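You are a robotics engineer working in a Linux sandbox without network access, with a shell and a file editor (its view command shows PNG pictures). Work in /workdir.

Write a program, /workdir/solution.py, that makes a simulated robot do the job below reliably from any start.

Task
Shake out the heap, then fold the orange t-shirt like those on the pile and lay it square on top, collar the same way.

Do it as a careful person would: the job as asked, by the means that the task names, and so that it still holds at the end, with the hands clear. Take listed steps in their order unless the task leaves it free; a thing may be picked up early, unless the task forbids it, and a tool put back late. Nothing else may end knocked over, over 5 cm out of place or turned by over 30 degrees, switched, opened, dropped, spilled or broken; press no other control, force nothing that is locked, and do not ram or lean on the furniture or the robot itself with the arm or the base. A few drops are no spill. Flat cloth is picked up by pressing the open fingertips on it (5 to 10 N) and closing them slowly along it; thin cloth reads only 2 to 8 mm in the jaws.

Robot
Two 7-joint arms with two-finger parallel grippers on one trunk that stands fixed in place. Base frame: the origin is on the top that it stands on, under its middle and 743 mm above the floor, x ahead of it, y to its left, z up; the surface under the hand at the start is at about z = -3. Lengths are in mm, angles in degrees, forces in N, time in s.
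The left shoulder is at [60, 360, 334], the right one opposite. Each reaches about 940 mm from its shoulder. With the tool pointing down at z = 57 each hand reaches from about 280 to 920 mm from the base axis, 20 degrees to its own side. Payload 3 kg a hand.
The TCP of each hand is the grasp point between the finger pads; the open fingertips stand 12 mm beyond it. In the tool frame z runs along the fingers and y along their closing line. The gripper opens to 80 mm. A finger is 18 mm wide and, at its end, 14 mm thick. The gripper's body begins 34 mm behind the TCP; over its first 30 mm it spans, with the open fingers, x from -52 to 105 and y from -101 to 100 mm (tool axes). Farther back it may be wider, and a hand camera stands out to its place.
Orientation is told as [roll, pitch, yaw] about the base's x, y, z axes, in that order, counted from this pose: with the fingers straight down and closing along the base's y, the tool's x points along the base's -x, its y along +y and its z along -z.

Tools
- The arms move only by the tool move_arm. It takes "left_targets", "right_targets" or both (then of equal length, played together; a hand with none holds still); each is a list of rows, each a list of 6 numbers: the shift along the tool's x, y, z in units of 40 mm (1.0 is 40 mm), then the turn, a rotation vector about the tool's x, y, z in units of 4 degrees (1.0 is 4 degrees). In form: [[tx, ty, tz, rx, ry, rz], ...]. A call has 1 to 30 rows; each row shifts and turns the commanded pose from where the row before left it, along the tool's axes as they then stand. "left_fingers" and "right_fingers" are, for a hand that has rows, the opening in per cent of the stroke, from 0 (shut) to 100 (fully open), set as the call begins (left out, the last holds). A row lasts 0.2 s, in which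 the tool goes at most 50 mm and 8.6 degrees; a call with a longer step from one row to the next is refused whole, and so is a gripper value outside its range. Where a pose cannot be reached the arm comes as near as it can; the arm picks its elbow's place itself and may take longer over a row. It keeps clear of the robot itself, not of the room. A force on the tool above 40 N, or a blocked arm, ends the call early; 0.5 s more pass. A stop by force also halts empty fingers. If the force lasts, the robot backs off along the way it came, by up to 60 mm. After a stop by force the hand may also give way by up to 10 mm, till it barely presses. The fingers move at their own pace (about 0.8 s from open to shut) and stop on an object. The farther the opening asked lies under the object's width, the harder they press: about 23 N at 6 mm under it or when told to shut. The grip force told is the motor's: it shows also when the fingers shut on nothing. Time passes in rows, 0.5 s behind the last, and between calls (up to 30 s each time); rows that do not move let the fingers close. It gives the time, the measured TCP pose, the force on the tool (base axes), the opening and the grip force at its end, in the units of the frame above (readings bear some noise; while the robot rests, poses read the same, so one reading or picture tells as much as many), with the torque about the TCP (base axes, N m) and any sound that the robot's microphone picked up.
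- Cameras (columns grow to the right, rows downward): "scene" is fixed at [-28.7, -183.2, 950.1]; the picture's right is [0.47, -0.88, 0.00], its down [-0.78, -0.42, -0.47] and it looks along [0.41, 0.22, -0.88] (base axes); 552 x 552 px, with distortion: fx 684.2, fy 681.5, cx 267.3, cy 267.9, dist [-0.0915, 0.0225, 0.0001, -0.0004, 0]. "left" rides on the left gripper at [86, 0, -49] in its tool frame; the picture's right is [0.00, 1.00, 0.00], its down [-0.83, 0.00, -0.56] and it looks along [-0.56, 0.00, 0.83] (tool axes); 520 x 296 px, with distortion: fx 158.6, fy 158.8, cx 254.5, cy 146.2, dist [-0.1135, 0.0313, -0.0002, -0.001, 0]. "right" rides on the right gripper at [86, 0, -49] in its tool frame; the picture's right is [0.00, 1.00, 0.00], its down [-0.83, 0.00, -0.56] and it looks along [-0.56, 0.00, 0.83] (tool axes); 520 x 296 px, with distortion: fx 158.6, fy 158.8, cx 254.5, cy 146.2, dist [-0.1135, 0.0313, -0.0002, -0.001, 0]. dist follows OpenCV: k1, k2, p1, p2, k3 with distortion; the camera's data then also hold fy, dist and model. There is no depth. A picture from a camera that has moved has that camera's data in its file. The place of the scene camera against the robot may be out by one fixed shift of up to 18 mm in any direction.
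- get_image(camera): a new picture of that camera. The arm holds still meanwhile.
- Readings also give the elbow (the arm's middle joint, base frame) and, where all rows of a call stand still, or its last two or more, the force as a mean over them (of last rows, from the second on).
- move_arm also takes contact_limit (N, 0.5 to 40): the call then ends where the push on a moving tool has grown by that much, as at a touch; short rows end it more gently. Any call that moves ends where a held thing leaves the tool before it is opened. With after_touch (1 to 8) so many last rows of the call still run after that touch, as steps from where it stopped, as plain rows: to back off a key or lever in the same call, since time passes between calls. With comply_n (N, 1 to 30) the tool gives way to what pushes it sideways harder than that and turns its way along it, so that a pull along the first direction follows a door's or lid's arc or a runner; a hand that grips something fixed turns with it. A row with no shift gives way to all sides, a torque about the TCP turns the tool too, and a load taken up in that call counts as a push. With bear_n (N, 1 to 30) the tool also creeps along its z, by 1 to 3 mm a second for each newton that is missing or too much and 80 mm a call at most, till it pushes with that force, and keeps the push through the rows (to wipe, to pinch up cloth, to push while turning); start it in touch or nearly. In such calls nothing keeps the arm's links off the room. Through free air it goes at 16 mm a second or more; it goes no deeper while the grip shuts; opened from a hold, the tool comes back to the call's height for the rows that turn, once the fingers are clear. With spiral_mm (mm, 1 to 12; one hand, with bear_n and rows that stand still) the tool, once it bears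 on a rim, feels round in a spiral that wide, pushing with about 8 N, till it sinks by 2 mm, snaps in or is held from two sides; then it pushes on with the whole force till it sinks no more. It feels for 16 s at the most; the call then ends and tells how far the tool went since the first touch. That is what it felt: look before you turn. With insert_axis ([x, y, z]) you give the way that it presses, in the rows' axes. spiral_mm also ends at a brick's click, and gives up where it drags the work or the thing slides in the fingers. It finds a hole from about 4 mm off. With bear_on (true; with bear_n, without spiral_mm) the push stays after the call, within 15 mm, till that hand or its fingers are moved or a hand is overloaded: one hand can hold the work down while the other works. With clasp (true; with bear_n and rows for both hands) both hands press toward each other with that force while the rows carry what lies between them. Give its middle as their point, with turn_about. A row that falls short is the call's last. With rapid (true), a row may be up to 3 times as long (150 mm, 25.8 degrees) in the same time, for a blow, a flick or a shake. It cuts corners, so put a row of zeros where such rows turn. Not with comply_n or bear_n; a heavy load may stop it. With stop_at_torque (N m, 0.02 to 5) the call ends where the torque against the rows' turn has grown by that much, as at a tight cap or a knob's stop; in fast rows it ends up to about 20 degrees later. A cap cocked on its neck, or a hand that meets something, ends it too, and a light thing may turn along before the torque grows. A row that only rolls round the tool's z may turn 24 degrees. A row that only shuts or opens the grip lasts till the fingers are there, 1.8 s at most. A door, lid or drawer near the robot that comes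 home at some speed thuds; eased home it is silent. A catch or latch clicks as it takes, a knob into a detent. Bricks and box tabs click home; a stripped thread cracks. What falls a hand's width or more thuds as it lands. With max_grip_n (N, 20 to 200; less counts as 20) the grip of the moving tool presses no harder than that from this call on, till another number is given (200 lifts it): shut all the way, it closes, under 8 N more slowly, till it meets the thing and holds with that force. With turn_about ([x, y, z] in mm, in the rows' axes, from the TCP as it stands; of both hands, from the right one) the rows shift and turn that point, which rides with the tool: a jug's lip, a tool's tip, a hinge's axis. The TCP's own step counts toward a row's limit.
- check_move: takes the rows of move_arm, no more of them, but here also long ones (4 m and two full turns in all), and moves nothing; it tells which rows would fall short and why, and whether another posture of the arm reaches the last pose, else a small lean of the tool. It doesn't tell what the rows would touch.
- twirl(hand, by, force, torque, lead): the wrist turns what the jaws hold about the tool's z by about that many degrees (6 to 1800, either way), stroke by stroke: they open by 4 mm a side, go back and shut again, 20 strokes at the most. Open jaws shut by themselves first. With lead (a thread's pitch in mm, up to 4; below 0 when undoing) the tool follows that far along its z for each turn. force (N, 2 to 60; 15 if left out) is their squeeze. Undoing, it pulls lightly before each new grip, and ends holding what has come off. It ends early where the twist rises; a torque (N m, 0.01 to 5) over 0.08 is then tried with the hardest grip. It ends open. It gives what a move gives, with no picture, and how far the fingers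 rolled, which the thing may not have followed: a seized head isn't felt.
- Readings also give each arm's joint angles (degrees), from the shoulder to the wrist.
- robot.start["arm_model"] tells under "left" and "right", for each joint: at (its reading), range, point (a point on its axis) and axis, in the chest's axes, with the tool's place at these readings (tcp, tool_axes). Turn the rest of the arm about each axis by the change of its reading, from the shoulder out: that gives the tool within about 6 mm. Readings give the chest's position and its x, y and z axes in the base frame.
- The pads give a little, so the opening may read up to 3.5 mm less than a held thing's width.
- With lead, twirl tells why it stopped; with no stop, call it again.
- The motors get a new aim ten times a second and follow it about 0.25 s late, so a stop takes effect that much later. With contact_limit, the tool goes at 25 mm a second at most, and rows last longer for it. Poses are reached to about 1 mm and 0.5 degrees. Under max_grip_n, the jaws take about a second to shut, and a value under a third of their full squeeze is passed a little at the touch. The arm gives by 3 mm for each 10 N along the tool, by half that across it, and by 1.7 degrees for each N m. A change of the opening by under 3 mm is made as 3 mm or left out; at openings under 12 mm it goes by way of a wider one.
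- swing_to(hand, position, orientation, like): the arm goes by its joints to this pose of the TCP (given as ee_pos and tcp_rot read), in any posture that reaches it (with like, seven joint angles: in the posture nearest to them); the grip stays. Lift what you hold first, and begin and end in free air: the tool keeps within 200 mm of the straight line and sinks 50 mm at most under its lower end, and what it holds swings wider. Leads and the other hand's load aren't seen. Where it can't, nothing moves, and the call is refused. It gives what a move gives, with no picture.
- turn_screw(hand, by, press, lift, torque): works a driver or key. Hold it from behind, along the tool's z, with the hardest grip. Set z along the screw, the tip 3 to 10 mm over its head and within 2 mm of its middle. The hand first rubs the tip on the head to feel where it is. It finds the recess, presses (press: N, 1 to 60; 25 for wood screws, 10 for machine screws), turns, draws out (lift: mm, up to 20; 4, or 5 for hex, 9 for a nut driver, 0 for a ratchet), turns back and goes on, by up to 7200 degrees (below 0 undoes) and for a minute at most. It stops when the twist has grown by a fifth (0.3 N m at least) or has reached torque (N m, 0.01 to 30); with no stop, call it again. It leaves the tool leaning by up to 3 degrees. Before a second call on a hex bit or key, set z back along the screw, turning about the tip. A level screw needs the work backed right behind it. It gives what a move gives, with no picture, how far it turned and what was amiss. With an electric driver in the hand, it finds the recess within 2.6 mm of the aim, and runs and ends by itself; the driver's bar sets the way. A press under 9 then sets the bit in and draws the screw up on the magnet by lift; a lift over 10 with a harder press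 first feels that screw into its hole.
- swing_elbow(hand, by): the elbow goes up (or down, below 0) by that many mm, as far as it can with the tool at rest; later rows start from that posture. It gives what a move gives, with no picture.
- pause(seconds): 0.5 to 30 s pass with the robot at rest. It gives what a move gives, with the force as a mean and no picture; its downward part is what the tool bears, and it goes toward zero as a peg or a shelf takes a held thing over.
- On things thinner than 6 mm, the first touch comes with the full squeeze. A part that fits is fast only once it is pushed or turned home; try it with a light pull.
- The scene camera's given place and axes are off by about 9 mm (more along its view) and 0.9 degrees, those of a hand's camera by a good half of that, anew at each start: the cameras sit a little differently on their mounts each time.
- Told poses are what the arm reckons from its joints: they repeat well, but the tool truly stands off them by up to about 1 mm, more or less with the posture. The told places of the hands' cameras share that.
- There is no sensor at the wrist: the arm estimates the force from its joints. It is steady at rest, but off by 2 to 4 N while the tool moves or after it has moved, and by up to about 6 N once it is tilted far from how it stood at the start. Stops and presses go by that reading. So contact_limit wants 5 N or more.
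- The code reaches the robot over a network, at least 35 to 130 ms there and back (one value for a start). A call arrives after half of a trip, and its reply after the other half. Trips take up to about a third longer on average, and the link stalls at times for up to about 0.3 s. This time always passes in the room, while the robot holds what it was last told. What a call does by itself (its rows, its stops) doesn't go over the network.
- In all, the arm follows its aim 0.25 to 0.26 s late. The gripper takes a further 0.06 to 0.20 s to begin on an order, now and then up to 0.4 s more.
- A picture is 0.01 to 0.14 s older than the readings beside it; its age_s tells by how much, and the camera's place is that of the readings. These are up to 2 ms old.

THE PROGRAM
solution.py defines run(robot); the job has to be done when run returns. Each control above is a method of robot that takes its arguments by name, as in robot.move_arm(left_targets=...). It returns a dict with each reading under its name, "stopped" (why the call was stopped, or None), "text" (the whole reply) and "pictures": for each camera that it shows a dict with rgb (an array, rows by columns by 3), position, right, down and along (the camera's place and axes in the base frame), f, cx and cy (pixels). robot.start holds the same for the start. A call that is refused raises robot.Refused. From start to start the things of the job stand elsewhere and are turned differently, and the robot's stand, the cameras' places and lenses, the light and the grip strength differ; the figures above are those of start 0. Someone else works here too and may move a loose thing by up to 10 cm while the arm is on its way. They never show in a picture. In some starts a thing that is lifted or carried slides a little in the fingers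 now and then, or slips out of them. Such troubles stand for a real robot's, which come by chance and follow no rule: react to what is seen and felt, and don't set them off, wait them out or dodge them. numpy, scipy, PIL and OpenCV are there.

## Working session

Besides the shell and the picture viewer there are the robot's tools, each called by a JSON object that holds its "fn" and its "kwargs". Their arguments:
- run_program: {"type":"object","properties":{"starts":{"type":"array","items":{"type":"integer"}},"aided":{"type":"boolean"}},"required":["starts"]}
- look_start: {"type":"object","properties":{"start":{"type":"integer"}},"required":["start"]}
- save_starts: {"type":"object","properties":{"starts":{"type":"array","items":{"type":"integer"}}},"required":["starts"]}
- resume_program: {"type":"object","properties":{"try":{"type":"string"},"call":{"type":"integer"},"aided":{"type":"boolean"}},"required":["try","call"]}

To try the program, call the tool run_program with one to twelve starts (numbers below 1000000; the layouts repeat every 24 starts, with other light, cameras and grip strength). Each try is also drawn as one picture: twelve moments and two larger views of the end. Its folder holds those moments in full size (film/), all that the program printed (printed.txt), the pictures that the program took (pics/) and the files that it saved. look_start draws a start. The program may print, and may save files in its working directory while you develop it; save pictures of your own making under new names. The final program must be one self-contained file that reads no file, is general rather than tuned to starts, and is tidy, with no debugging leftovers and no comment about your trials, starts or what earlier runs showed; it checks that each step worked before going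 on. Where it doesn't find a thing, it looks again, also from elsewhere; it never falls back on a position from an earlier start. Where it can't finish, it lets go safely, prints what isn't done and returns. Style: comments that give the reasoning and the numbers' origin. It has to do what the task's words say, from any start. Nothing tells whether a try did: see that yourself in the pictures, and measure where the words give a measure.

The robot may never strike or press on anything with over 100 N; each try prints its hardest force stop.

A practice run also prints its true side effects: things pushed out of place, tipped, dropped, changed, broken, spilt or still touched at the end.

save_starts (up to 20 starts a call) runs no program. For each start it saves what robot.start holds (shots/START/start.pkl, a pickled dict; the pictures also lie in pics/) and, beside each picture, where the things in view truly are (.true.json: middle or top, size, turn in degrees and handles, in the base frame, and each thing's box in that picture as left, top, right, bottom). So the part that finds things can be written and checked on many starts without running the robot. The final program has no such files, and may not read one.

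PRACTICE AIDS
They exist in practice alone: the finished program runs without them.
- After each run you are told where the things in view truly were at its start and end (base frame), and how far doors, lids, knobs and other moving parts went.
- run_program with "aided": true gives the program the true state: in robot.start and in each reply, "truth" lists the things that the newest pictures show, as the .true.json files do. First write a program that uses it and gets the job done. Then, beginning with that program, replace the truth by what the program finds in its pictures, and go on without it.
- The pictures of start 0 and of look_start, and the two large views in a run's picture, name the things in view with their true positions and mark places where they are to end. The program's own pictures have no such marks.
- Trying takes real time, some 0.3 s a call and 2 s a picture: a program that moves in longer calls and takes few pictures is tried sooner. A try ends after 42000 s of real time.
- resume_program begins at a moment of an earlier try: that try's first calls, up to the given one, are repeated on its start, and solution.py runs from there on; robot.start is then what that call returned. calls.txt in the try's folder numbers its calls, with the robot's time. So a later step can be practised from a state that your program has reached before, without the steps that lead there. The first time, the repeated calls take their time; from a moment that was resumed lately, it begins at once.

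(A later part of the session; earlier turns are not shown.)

```bash
cd /workdir && cat > src/50_job.py <<'E'
# ---------------------------------------------------------------- the job

SURVEY = ((430, 250, 450, 34), (350, 180, 450, 60), (540, 330, 400, 15))      # x, |y|, z, pitch
LEVEL = np.array([1, 1, 0, 0, 0, 0])          # keeps the level part of a change of pose
NEAT, SQUARE = 22, 16             # flaw allowed in an outline, and between the edges on the pile


def part(ways, poses):
    return {hand: way[poses] for hand, way in ways.items()}


class Job:
    def __init__(self, robot):
        self.robot, self.arms = robot, Arms(robot)
        self.table_z, self.touches = 0.0, []
        self.cameras = self.table = self.room = self.views = self.last_seen = None
        self.allowance = 0        # grows with each fresh beginning, so that the job comes to an end

    # -------- looking

    def picture(self, hand):
        return self.robot.get_image(camera=hand)["pictures"][hand]

    def view(self, goals):
        self.arms.travel(goals)
        self.arms.stay(goals, STROKE)
        return [View(self.picture(hand), self.cameras[hand]) for hand in goals]

    def survey(self):
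        """Look all round for the table, the pile and the shirt; from elsewhere if one is missed."""
        for ahead, up in ((0, 0), (60, 90), (-50, -50)):
            pictures = {hand: [] for hand in HANDS}
            for x, y, z, pitch in SURVEY:
                self.arms.travel({hand: pose((x + ahead, y * SIDE[hand]), z + up, 0, pitch) for hand in HANDS})
                self.arms.stay(HANDS, STROKE)
                for hand in HANDS:
                    pictures[hand].append(self.picture(hand))
            self.cameras = {hand: HandCamera(pictures[hand]) for hand in HANDS}
            views = [View(picture, self.cameras[hand]) for hand in HANDS for picture in pictures[hand]]
            self.table = find_table(views)
            pile = find_pile(views, self.table, self.table_z)
            if pile := find_print(self.view_closely(pile.origin), self.table_z + PILE_HEIGHT, pile, 110):
                self.room = Room(self.table, pile)
                if cloth := find_cloth(views[::len(SURVEY)], self.table, self.table_z, pile):
                    self.last_seen = cloth.middle
                    return
        raise Trouble("the shirt or the pile can't be found")

    def view_widely(self, spot):
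        """Views from both hands side by side, as nearly over a spot as they get."""
        for share in np.linspace(1, 0.1, 10):
            x, y = (400, 0) + share * (spot + (65, 0) - (400, 0))
            goals = {hand: pose((x, y + 140 * SIDE[hand]), 430, 0, 20)[None] for hand in HANDS}
            if x > 150 and margin(goals) > 20:
                with contextlib.suppress(Trouble):
                    return self.view(goals)
        raise Trouble("the hands can't get over the table")

    def view_closely(self, spot):
        """The view from one hand's camera straight over a spot, clear of the fingers."""
        options = [{hand: unwound(hand, pose(spot + 68 * heading(yaw), z, yaw, 17))}
                   for z in (280, 380) for yaw in range(0, 360, 30) for hand in HANDS
                   if spot[0] > 60 or SIDE[hand] * spot[1] >= 0]
        for goals in sorted(options, key=lambda goals: -min(margin(goals), 40))[:8]:
            with contextlib.suppress(Trouble):
                return self.view(goals)
        raise Trouble("no hand can get over that spot")

    def check_pile(self, views, least_shift):
        """Follow the pile if someone has moved it."""
        pile = find_print(views, self.table_z + PILE_HEIGHT, self.room.pile, 110)
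        log('pile', pile and self.room.pile.offset_of(pile))
        if pile and misplacement(pile, self.room.pile) > least_shift:
            self.room = Room(self.table, pile)

    def look(self, spot, closely=False):
        """See the whole shirt, which should be about a spot."""
        self.views = []
        for _ in range(3):
            self.views += self.view_closely(spot) if closely else self.view_widely(spot)
            self.check_pile(self.views, 30)
            cloth = find_cloth(self.views, self.table, self.table_z, self.room.pile)
            if not cloth:
                self.survey()
                spot, self.views = self.last_seen, []
            elif len(unseen := cloth.cut_off()) > 3:
                spot = unseen.mean(0)
            else:
                break
        if not cloth:
            raise Trouble("the shirt can't be found")
        self.last_seen = cloth.middle
        return cloth

    def see(self, shape, guess):
        """Check that the shirt has a shape, and find its frame."""
        cloth = self.look(guess.to_base(shape.middle), closely=shape is PACKET)
        frame = shape.fit(cloth, guess)
        log('SEE', guess.offset_of(frame), 'flaw', shape.flaw(cloth, frame))
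        if shape is not FLAT and shape.flaw(cloth, frame) > NEAT + 15 + self.allowance:
            raise Trouble("a fold came out untidy")
        return cloth, frame

    # -------- handling cloth

    def get_ready(self, plans, least_score=-100):
        """Bring the hands over the start of the best plan that the arms can carry through."""
        for score, ways in sorted(plans, key=lambda plan: -plan[0])[:12]:
            ways = {hand: raised(way, self.table_z) for hand, way in ways.items()}
            with contextlib.suppress(Trouble):
                if score > least_score:
                    self.arms.travel({hand: raised(way[0], 110) for hand, way in ways.items()})
                    if self.arms.can_follow(ways):
                        log('READY', round(score), list(ways))
                        return ways

    def press(self, ways, opening, thickness):
        """Lower the open fingertips at the ways' first poses till they press on the cloth."""
        self.arms.follow({hand: raised(way[0], thickness) for hand, way in ways.items()}, GENTLE, opening)
        self.arms.touch({hand: raised(way[0], self.table_z - 2 - way[0, 2]) for hand, way in ways.items()})
        self.touches += [self.arms.pose(hand)[2] for hand in ways]
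        self.table_z = min(min(self.touches) - FINGERTIP - 1, 0)

    def pinch(self, ways, opening, thickness):
        """Close the pressing fingers, drawing a little toward the ways' second poses."""
        arms = self.arms
        self.press(ways, opening, thickness)
        try:
            arms.follow({hand: arms.pose(hand) + (way[1] - way[0]) * LEVEL / 2 for hand, way in ways.items()},
                        30, 0, max_grip_n=20)
        except Trouble:       # a finger that chatters on bare wood stops the call, and the hand eases off
            arms.stay(ways, 0)
        if max(map(arms.opening, ways)) > 4:
            arms.stay(ways)
        return min(map(arms.opening, ways)) > EMPTY_JAWS

    def bear(self, ways, speeds, **options):
        """Move with the cloth and check that it is still held."""
        self.arms.follow(ways, speeds, **options)
        if min(map(self.arms.opening, ways)) < EMPTY_JAWS:
            raise Trouble("the cloth slipped from a hand")

    def release(self, ways, opening):
        """Open the fingers on the step to the ways' last poses, and rise."""
        self.arms.follow({hand: [raised(way[-2:].mean(0), 3), raised(way[-1], 6)] for hand, way in ways.items()},
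                         (30, 60), opening)
        self.arms.rise(ways, 150)

    def let_go(self):
        """Put whatever hangs from the hands down on the free table, open them and lift them clear."""
        arms = self.arms
        holding = {hand: arms.pose(hand) for hand in HANDS if EMPTY_JAWS < arms.opening(hand) < 20}
        with contextlib.suppress(Trouble):
            if any(at[2] > 150 for at in holding.values()):
                arms.travel(holding)
                shift = pose(self.room.middle, 0, 0) - np.mean(list(holding.values()), axis=0) * LEVEL
                arms.follow({hand: [at + shift, raised(at + shift, 90 - at[2])] for hand, at in holding.items()}, CALM)
        with contextlib.suppress(Trouble):
            arms.stay(HANDS, STROKE / 2)
        arms.rise(HANDS, 180)

    def slide(self, frame, shape, press, later, lead=None):
        """Slide the cloth under the fingertips to where there is room; gives its new frame."""
        plans = slide_plans(self.room, frame, shape.outline, press, later, lead)
        ways = self.get_ready(plans)
        if not ways:
            raise Trouble("there is no room to work on the shirt")
        self.press(ways, STROKE, 26)
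        self.arms.follow({hand: raised(way, self.arms.pose(hand)[2] - way[0, 2] - 0.7) for hand, way in ways.items()}, GENTLE)
        self.arms.rise(ways, 150)
        start, end = (Frame(at[:2], at[3]) for at in next(iter(ways.values()))[[0, -1]])
        log('SLID', frame.offset_of(end.moved(*start.offset_of(frame))))
        return end.moved(*start.offset_of(frame))

    # -------- shaking out

    def stretch(self, ways):
        """Part the hands toward the ways' second poses till the cloth is taut; gives the ways so wide."""
        apart = {hand: unit((ways[hand] - ways[OTHER[hand]]) * LEVEL) for hand in HANDS}
        spare = (ways["left"][1] - ways["left"][0]) @ apart["left"][0]
        while spare > 2:
            spare -= min(spare, 8)
            self.bear({hand: ways[hand][1] - spare * apart[hand][1] for hand in HANDS}, BRISK)
            if -np.mean([self.arms.force(hand) @ apart[hand][1, :3] for hand in HANDS]) > 2.8:
                spare += 6
                break
        return {hand: ways[hand] - max(spare, 0) * apart[hand] for hand in HANDS}

    def shake_and_lay(self, ways, opening):
        if not self.pinch(ways, opening, 12):
            raise Trouble("a pinch caught no cloth")
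        self.bear(part(ways, slice(1, HANGING + 1)), (CALM, *[BRISK] * (HANGING - 1)))
        ways = part(ways, slice(HANGING, None))
        ways = part(self.stretch(ways) if len(ways) == 2 else ways, slice(1, None))
        hanging, laid = np.mean([way[[0, -1], :2] for way in ways.values()], axis=0)
        flick = pose(50 * unit(laid - hanging), -30, 0)
        self.bear({hand: [way[0] + k * flick for k in (1, 0, 1, 0, 1, 0, 0, 0)] for hand, way in ways.items()},
                  2 * BRISK, rapid=True)
        self.bear(part(ways, slice(1, -1)), (CALM, BRISK, BRISK, CALM))
        self.release(ways, 40)
        self.last_seen = 0.45 * hanging + 0.55 * laid

    def choices(self, cloth, lie, held):
        """Lists of plans, each with the fingers' opening, the most promising first."""
        if lie and lie.misfit(cloth) < 22:
            yield plans_by_edge(self.room, cloth, lie), 40
        if len(held) == 1 and norm(np.subtract(*cloth.ends())) > 480:
            yield plans_by_ends(self.room, cloth), 50
        tips = sorted(cloth.tips(), key=lambda tip: any(norm(tip - point) < 150 for point in held))
        for plans in plans_by_tip(self.room, cloth, [*tips, cloth.middle + 1]):
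            yield plans, 60

    def shake_out(self):
        """Hang, shake and lay the shirt till it lies flat on its front; gives its frame."""
        held, nearly_flat = [], 0
        for _ in range(ROUNDS):
            cloth = self.look(self.last_seen)
            lie = fit_lie(cloth) if cloth.area > 0.5 * FLAT.area else None
            if cloth.area > 0.8 * FLAT.area:
                frame = FLAT.fit(cloth, lie.frame)
                log('FLAT', cloth.shows_print(), 'flaw', FLAT.flaw(cloth, frame), side_fold_merits(self.room, frame.place))
                if (FLAT.flaw(cloth, frame) < NEAT + 4 * nearly_flat and not cloth.shows_print()
                        and side_fold_merits(self.room, frame.place).max() > -10):
                    return frame
                nearly_flat += 1
            if lie: log('LIE', lie.numbers, lie.misfit(cloth), cloth.area, cloth.shows_print())
            for plans, opening in self.choices(cloth, lie, held):
                log('PLANS', opening, np.sort([p[0] for p in plans])[::-1][:6])
                if ways := self.get_ready(plans):
                    break
            else:
                raise Trouble("the shirt lies out of reach")
            try:
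                self.shake_and_lay(ways, opening)
                held = [way[-1, :2] for way in ways.values()]
            except Trouble as trouble:
                print(f"Taking the shirt up again: {trouble}")
                self.let_go()
                held = []
        raise Trouble("the shirt would not lie flat")

    # -------- folding

    def fold(self, shape, frame, holds_for, bite, press, lead=None):
        """Make one fold, first sliding the shirt if the arms lack room; gives its frame."""
        for _ in range(4):
            cloth, frame = self.see(shape, frame)
            holds = holds_for(cloth, frame, bite)
            plans = [(self.room.margin(ways), ways) for ways in manned(in_places(holds, frame.place))]
            log('FOLD', frame.place, self.room.holding(holds, frame.place), [p[0] for p in plans])
            ways = self.room.holding(holds, frame.place) > -14 and self.get_ready(plans, -14)
            if not ways:
                frame = self.slide(frame, shape, press, functools.partial(self.room.holding, holds[[0, 2, -1]]), lead)
            elif self.pinch(ways, bite + BESIDE, 8):
                self.bear(part(ways, slice(1, -1)), CALM)
                self.release(ways, 24)
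                return frame
            else:
                self.let_go()
                bite += 5
        raise Trouble("a fold could not be made")

    def fold_up(self, frame):
        """Fold both sides in and the collar's half over them; gives the packet's frame."""
        first = (1, -1)[side_fold_merits(self.room, frame.place).argmax()]
        for shape, side, far_edge in ((FLAT, first, HEM[1]), (ONE_SIDE_IN[first], -first, CREASE)):
            y = side * (57 - far_edge)
            frame = self.fold(shape, frame, functools.partial(side_fold, side), SIDE_BITE,
                              pinch_at((380, y), (60, y)), np.array([0, -side]))
        frame = self.fold(STRIP, frame, end_fold, END_BITE, pinch_at((390, 0), (70, 0)))
        cloth, frame = self.see(PACKET, frame.moved((NECK[0] - 1.5 * PILE_SIZE[0], 0), 180))
        edge = np.mean([cloth.edge_from(frame, (0, y), (-1, 0)) for y in (-80, 0, 80)], axis=0)
        return frame.moved(edge + (PILE_SIZE[0] / 2, 0))

    # -------- stacking

    def carry(self, packet):
        """Carry the packet to the pile with both hands; gives its new frame, or None if they can't."""
        poorer = []
        for plan in carry_plans(self.room, packet):
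            if ways := self.get_ready([plan], -15):
                break
            poorer.append(plan)
        else:
            ways = self.get_ready(poorer, -70)
        if not ways:
            return None
        if not self.pinch(ways, END_BITE + BESIDE, 20):
            self.let_go()
            return packet
        self.bear(part(ways, slice(1, OVER_PILE + 1)), CALM)
        pile = self.room.pile
        self.check_pile([View(self.picture(hand), self.cameras[hand]) for hand in HANDS], 20)
        moved = self.room.pile.moved(*pile.offset_of(Frame((0, 0), 0)))
        ways = {hand: in_places(way, np.append(moved.origin, wrap(moved.angle))) for hand, way in ways.items()}
        self.bear(part(ways, slice(OVER_PILE + 1, -2)), GENTLE)
        halfway, low = np.mean([way[[-4, -3], :2] for way in ways.values()], axis=0)
        for hand in [hand for hand, way in ways.items() if way[-1, 2] > way[-3, 2]]:
            self.arms.stay([hand], 36)
            self.arms.rise([hand], ways.pop(hand)[-1, 2])
        self.arms.follow(part(ways, -2), GENTLE)
        self.release(ways, 32)
        return Frame(halfway, angle_of(halfway - low)).moved((-30, 0))

    def drag(self, packet):
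        """Drag the packet onto the pile; gives its new frame, or None if it doesn't lie right for that."""
        ways = self.get_ready(drag_plans(self.room, packet), -70)
        if not ways:
            return None
        if not self.pinch(ways, END_BITE + BESIDE, 20):
            self.let_go()
            return packet
        self.arms.follow(part(ways, slice(1, -1)), GENTLE)
        self.release(ways, 32)
        return self.room.pile

    def line_up(self, packet):
        """Slide the packet before the pile's collar, or else turn it like the pile where both hands reach."""
        before = self.room.pile.moved((PILE_SIZE[0] + 40, 0))

        def later(places):
            corners = before.to_local(in_places(PACKET.outline, places))
            reach = np.minimum(self.room.holding(pinch_at(*folded_edge((85, -85), 10)), places), AMPLE)
            return np.maximum(AMPLE - norm(corners - PACKET.outline).mean(-1) / 3,
                              reach - 50 - abs(wrap(places[:, 2] - before.angle)) / 3)

        return self.slide(packet, PACKET, pinch_at((-10, 0), (-10, 0)), later)

    def stack(self, packet):
        """Bring the packet square onto the pile. On the pile's own colour, only its print shows where it is."""
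        def seen_print(views, guess):
            z = self.table_z + PACKET_THICKNESS + self.room.floor(guess.to_base((-40, 0)))
            return find_print(views, z, guess, 50)

        printed = seen_print(self.views, packet)
        if not printed:
            raise Trouble("the folded shirt doesn't show its front")
        offset = printed.offset_of(packet)
        log('PRINT', offset)
        for _ in range(5):
            if self.room.floor(packet.to_base(PACKET.outline)).any():
                guess = self.drag(packet) or self.carry(packet)
            else:
                self.check_pile(self.view_closely(self.room.pile.origin), 0)
                guess = self.carry(packet) or self.drag(packet) or self.line_up(packet)
            if not guess:
                break
            self.views = self.view_closely(guess.origin)
            printed = seen_print(self.views, guess) or seen_print(self.view_closely(guess.to_base((-90, 0))), guess)
            dump(self)
            if not printed:
                raise Trouble("the folded shirt came undone")
            packet = printed.moved(*offset)
            log('STACK', guess.offset_of(packet), self.room.pile.offset_of(packet), misplacement(packet, self.room.pile))
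            if misplacement(packet, self.room.pile) < SQUARE:
                break
        return misplacement(packet, self.room.pile)

    def work(self):
        self.survey()
        for self.allowance in ALLOWANCES:
            try:
                off = self.stack(self.fold_up(self.shake_out()))
            except Trouble as trouble:
                print(f"Beginning anew: {trouble}")
                self.let_go()
            else:
                if off > 25:
                    raise Trouble(f"the folded shirt lies {off:.0f} mm off the pile's edges")
                return
        raise Trouble("the shirt is not folded and on the pile")


ROUNDS, ALLOWANCES = 8, (0,)


def run(robot):
    job = Job(robot)
    try:
        job.work()
        print("The shirt is folded and lies on the pile.")
    except Trouble as trouble:
        job.let_go()
        print(f"Not done: {trouble}")
E
cat > /tmp/e.py <<'E'
import sys; sys.path.insert(0,'dev')
from ed import *
between(P,'def side_fold(side','def slide_plans','''def side_fold(side, cloth, frame, bite):
    edges = np.array([cloth.edge_from(frame, (x, 0), (0, side)) for x in SIDE_GRIPS[:, 0]])
    return fold_holds(edges, (0, side * CREASE), -90 * side, bite, 13)


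def end_fold(cloth, frame, bite):
    """The collar's half goes over the rest; the crease takes up about 12 mm of it."""
    beside_neck = [cloth.edge_from(frame, (385, 0), (0, side)) - (0, 20 * side) for side in (1, -1)]
    edges = np.array([cloth.edge_from(frame, point, (1, 0)) for point in beside_neck])
    return fold_holds(edges, (frame.to_local(cloth.edge)[:, 0].max() - PILE_SIZE[0] - 12, 0), 180, bite, 20)


def side_fold_merits(room, places):
    folds = (fold_holds(SIDE_GRIPS * (1, side), (0, side * CREASE), -90 * side, SIDE_BITE, 13) for side in (1, -1))
    return np.array([room.holding(holds[[0, 2, -1]], places) for holds in folds])


''')
sub(P,"SIDE_GRIPS_X = (22, 335)          # the hem's corner and the sleeve","SIDE_GRIPS = np.array([[22, HEM[1]], [340, 255]])     # the hem's corner and the cuff")
sub(P,'''    def over_pile(self''','''    def floor(self, xy):
        return PILE_HEIGHT * (depth_in_box(self.pile.to_local(xy), PILE_SIZE) > -15)

    def over_pile(self''')
sub(P,'''    z = [ON_TABLE + 6, 42, 0.75 * length + 12,''','''    floor = room.floor(middles[1])
    z = [floor + ON_TABLE + 6, floor + 42, floor + 0.75 * length + 12,''')
sub(P,'''    on_pile = depth_in_box(room.pile.to_local(start), PILE_SIZE) > -15
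''','')
sub(P,'ON_TABLE + 6 + on_pile * PILE_HEIGHT, 42 + on_pile * 30,','room.floor(start) + ON_TABLE + 6, room.floor(start) + 36,')
sub(S,'self.middle = self.edge.mean(0)','self.middle, self.area = self.edge.mean(0), cv2.contourArea(np.float32(outline))')
sub('dev/hook.py','self.pile.origin,self.pile.angle','self.room.pile.origin,self.room.pile.angle')
sub('dev/hook.py',"job.table,job.pile,job.table_z=Frame(*d['table']),Frame(*d['pile']),d['z'];","job.table,job.table_z=Frame(*d['table']),d['z']; job.room=Room(job.table,Frame(*d['pile']));")
open('dev/hook.py','a').write('''_run=run
def run(robot):
    try: _run(robot)
    except Exception as e: log(traceback.format_exc()); print('CRASH',repr(e))
''')
E
python3 /tmp/e.py
cat > dev/sim.py <<'E'
# offline: kinematic robot + idealised cloth, to test the planners on all layouts
import sys,os,time,pickle; sys.path.insert(0,'/workdir/dev')
from fake import Fake
import numpy as np
def go(n):
    os.makedirs(f'/tmp/f_start{n}',exist_ok=True); os.chdir(f'/tmp/f_start{n}')
    src=open('/workdir/dev/sol.py').read()+open('/workdir/dev/hook.py').read()+open('/workdir/dev/simhook.py').read()
    open('s.py','w').write(src); g={}; exec(compile(src,f'/tmp/f_start{n}/s.py','exec'),g); t=time.time(); g['run'](Fake(int(n)%24))
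    return '%s %ds '%(n,time.time()-t)+' '.join(g['OUT'])
if __name__=='__main__':
    from multiprocessing import Pool
    for r in Pool(2).imap(go,sys.argv[1:]): print(r)
E
cat > dev/simhook.py <<'E'

OUT=[]; ST={}; RNG=np.random.default_rng(startno())
def print(*a): OUT.append('<'+' '.join(map(str,a))[:60]+'>') if 'is folded and lies' not in a[0] else 0
_log=log
def log(*a):
    _log(*a)
    if a[0]=='READY': OUT.append(traceback.extract_stack()[-3].name[:2]+str(a[1]))
def dump(s): pass
def _survey(self):
    to,ta,po,pa=pickle.load(open('/workdir/dev/lay.pkl','rb'))[startno()%24]
    self.table=Frame(to,ta); self.room=Room(self.table,Frame(po,pa)); self.last_seen=self.room.middle; self.cameras={h:None for h in HANDS}
    import json; c=json.load(open(f'/workdir/shots/{startno()%24}/pics/000_scene.true.json'))['things'][0]['centre'][:2]
    ST.update(pts=c+Grid((0,0),90,3).xy.reshape(-1,2),front=False)
Job.survey=_survey; View=lambda *a:None; Job.check_pile=lambda *a:None
find_print=lambda v,z,g,r:g.moved(RNG.normal(size=2)*3,RNG.normal())
def _lk(self,spot,closely=False):
    self.view_closely(spot) if closely else self.view_widely(spot)
    g=Grid(self.table.origin,760,3); m=np.zeros(g.shape,bool); m[tuple(np.int32(g.index(ST['pts']).round()).T)]=1; m=~opened(~m,3)
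    c=Cloth(g,m,m*1.); c.shows_print=lambda:ST['front']; return c
Job.look=_lk
def pts(shape): return shape.grid.xy[shape.depth_map>0]
_see=Job.see
def _see2(self,shape,guess): ST.update(pts=guess.to_base(pts(shape)),front=False); return _see(self,shape,guess)
Job.see=_see2
_sl=Job.shake_and_lay
def _sl2(self,ways,opening):
    _sl(self,ways,opening); W=list(ways.values()); m=np.mean(W,0); f=Frame(m[-2,:2],angle_of(m[-1,:2]-m[-2,:2])); OUT[-1]={60:'T',50:'E',40:'G'}[opening]+OUT[-1][2:]
    if opening==60:
        s=Shape(np.array([[15,10],[-380,90],[-530,RNG.uniform(-60,60)],[-400,-90],[15,-10.]])); ST.update(pts=f.to_base(pts(s)),front=False); return
    if opening==50:
        a,b=np.array([[345,-250],[345,250.]]) if RNG.random()<.25 else np.array([[10,167],[350,-250.]])[::RNG.choice([1,-1])]
        if (FLAT.middle-a)@heading(angle_of(a-b)-90)>0: a,b=a*MIRROR,b*MIRROR
        ST['front']=RNG.random()<.5
    else:
        W.sort(key=lambda w:-f.to_local(w[-2,:2])[1]); P=pts(FLAT); P=P[(FLAT.depth(P)<24)&((abs(P[:,1])>120)&(abs(P[:,0]-180)>130))]
        a,b=(P[norm(ST['lie'].place(P)-w[0,:2]).argmin()] for w in W)
        if (FLAT.middle-a)@heading(angle_of(a-b)-90)>0: a,b=a*MIRROR,b*MIRROR; ST['front']=not ST['front']
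        OUT[-1]+='hds'[int(a[0]>200)+int(b[0]>200)]
    t=angle_of(a-b)-90; fr=f.moved(*Frame((a+b)/2,t).offset_of(Frame((0,0),0)))
    ST['lie']=Lie([*fr.to_base(FLAT.middle),fr.angle,t,(a-FLAT.middle)@heading(t) if opening==50 else 999]); ST['pts']=ST['lie'].place(pts(FLAT))
Job.shake_and_lay=_sl2
E
bash dev/build.sh dev/hook.py; OMP_NUM_THREADS=1 OPENBLAS_NUM_THREADS=1 python3 dev/sim.py 1 17; tail -5 /tmp/f_start1/log.txt | cut -c1-200
```

```text
multiprocessing.pool.RemoteTraceback: 
"""
Traceback (most recent call last):
  File "/tmp/f_start1/s.py", line 1642, in run
    try: _run(robot)
         ~~~~^^^^^^^
  File "/tmp/f_start1/s.py", line 1581, in run
    job.work()
    ~~~~~~~~^^
  File "/tmp/f_start1/s.py", line 1564, in work
    off = self.stack(self.fold_up(self.shake_out()))
                                  ~~~~~~~~~~~~~~^^
  File "/tmp/f_start1/s.py", line 1418, in shake_out
    cloth = self.look(self.last_seen)
  File "/tmp/f_start1/s.py", line 1660, in _lk
    self.view_closely(spot) if closely else self.view_widely(spot)
                                            ~~~~~~~~~~~~~~~~^^^^^^
  File "/tmp/f_start1/s.py", line 1257, in view_widely
    return self.view(goals)
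           ~~~~~~~~~^^^^^^^
  File "/tmp/f_start1/s.py", line 1226, in view
    self.arms.travel(goals)
    ~~~~~~~~~~~~~~~~^^^^^^^
  File "/tmp/f_start1/s.py", line 372, in travel
    if norm(self.pose(hand) - due[hand]) < 5 or self.swing_past_mast(hand, due[hand]):
                                                ~~~~~~~~~~~~~~~~~~~~^^^^^^^^^^^^^^^^^
  File "/tmp/f_start1/s.py", line 363, in swing_past_mast
    return self.swing(hand, goal) or (behind and self.swing(hand, IN_GAP[hand]) and self.swing(hand, goal))
           ~~~~~~~~~~^^^^^^^^^^^^
  File "/tmp/f_start1/s.py", line 357, in swing
    log('swing', hand, goal, self.reading['t'], self.reading[hand + '_joint angles'], self.reading['stopped'])
    ~~~^^^^^^^^^^^^^^^^^^^^^^^^^^^^^^^^^^^^^^^^^^^^^^^^^^^^^^^^^^^^^^^^^^^^^^^^^^^^^^^^^^^^^^^^^^^^^^^^^^^^^^^
  File "/tmp/f_start1/s.py", line 1649, in log
    _log(*a)
    ~~~~^^^^
  File "/tmp/f_start1/s.py", line 1590, in log
    def log(*a): print(f'[{time.time()-_T0:.0f}s]',*a,file=_LOG)
                 ~~~~~^^^^^^^^^^^^^^^^^^^^^^^^^^^^^^^^^^^^^^^^^^
TypeError: print() got an unexpected keyword argument 'file'

During handling of the above exception, another exception occurred:

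Traceback (most recent call last):
  File "/workdir/dev/sim.py", line 8, in go
    open('s.py','w').write(src); g={}; exec(compile(src,f'/tmp/f_start{n}/s.py','exec'),g); t=time.time(); g['run'](Fake(int(n)%24))
                                                                                                           ~~~~~~~~^^^^^^^^^^^^^^^^^
  File "/tmp/f_start1/s.py", line 1643, in run
    except Exception as e: log(traceback.format_exc()); print('CRASH',repr(e))
                           ~~~^^^^^^^^^^^^^^^^^^^^^^^^
  File "/tmp/f_start1/s.py", line 1649, in log
    _log(*a)
    ~~~~^^^^
  File "/tmp/f_start1/s.py", line 1590, in log
    def log(*a): print(f'[{time.time()-_T0:.0f}s]',*a,file=_LOG)
                 ~~~~~^^^^^^^^^^^^^^^^^^^^^^^^^^^^^^^^^^^^^^^^^^
TypeError: print() got an unexpected keyword argument 'file'
"""

The above exception was the direct cause of the following exception:

Traceback (most recent call last):
  File "/workdir/dev/sim.py", line 12, in <module>
    for r in Pool(2).imap(go,sys.argv[1:]): print(r)
             ~~~~~~~~~~~~^^^^^^^^^^^^^^^^^
TypeError: print() got an unexpected keyword argument 'file'
```

```bash
cd /workdir && ls && wc -l src/*.py dev/*.py
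```

```text
__pycache__
dev
pics
runs
shots
solution.py
src
src_old1
start0
view
   135 src/10_base.py
   243 src/20_arms.py
   222 src/30_vision.py
   177 src/35_shirt.py
   424 src/40_plan.py
   384 src/50_job.py
    18 dev/col.py
    19 dev/e1.py
    20 dev/e10.py
     8 dev/e11.py
    22 dev/e12.py
    24 dev/e13.py
    22 dev/e14.py
    50 dev/e2.py
    22 dev/e3.py
    19 dev/e4.py
    40 dev/e5.py
    49 dev/e6.py
    43 dev/e7.py
    35 dev/e8.py
    24 dev/e9.py
     5 dev/ed.py
    38 dev/fake.py
    25 dev/fing.py
    27 dev/geo.py
    58 dev/hook.py
     9 dev/judge.py
    60 dev/lib0.py
    38 dev/lib1.py
    20 dev/mos.py
    10 dev/orth.py
    10 dev/pw.py
    10 dev/rows.py
    22 dev/sheet.py
    40 dev/show.py
    12 dev/sim.py
    41 dev/simhook.py
     9 dev/snaps.py
  1585 dev/sol.py
     9 dev/st.py
    27 dev/t1.py
    17 dev/t10.py
    25 dev/t2.py
    26 dev/t3.py
    11 dev/t4.py
    17 dev/t5.py
    17 dev/t6.py
     7 dev/t7.py
    31 dev/t8.py
     7 dev/t9.py
    17 dev/tile.py
  4230 total
```

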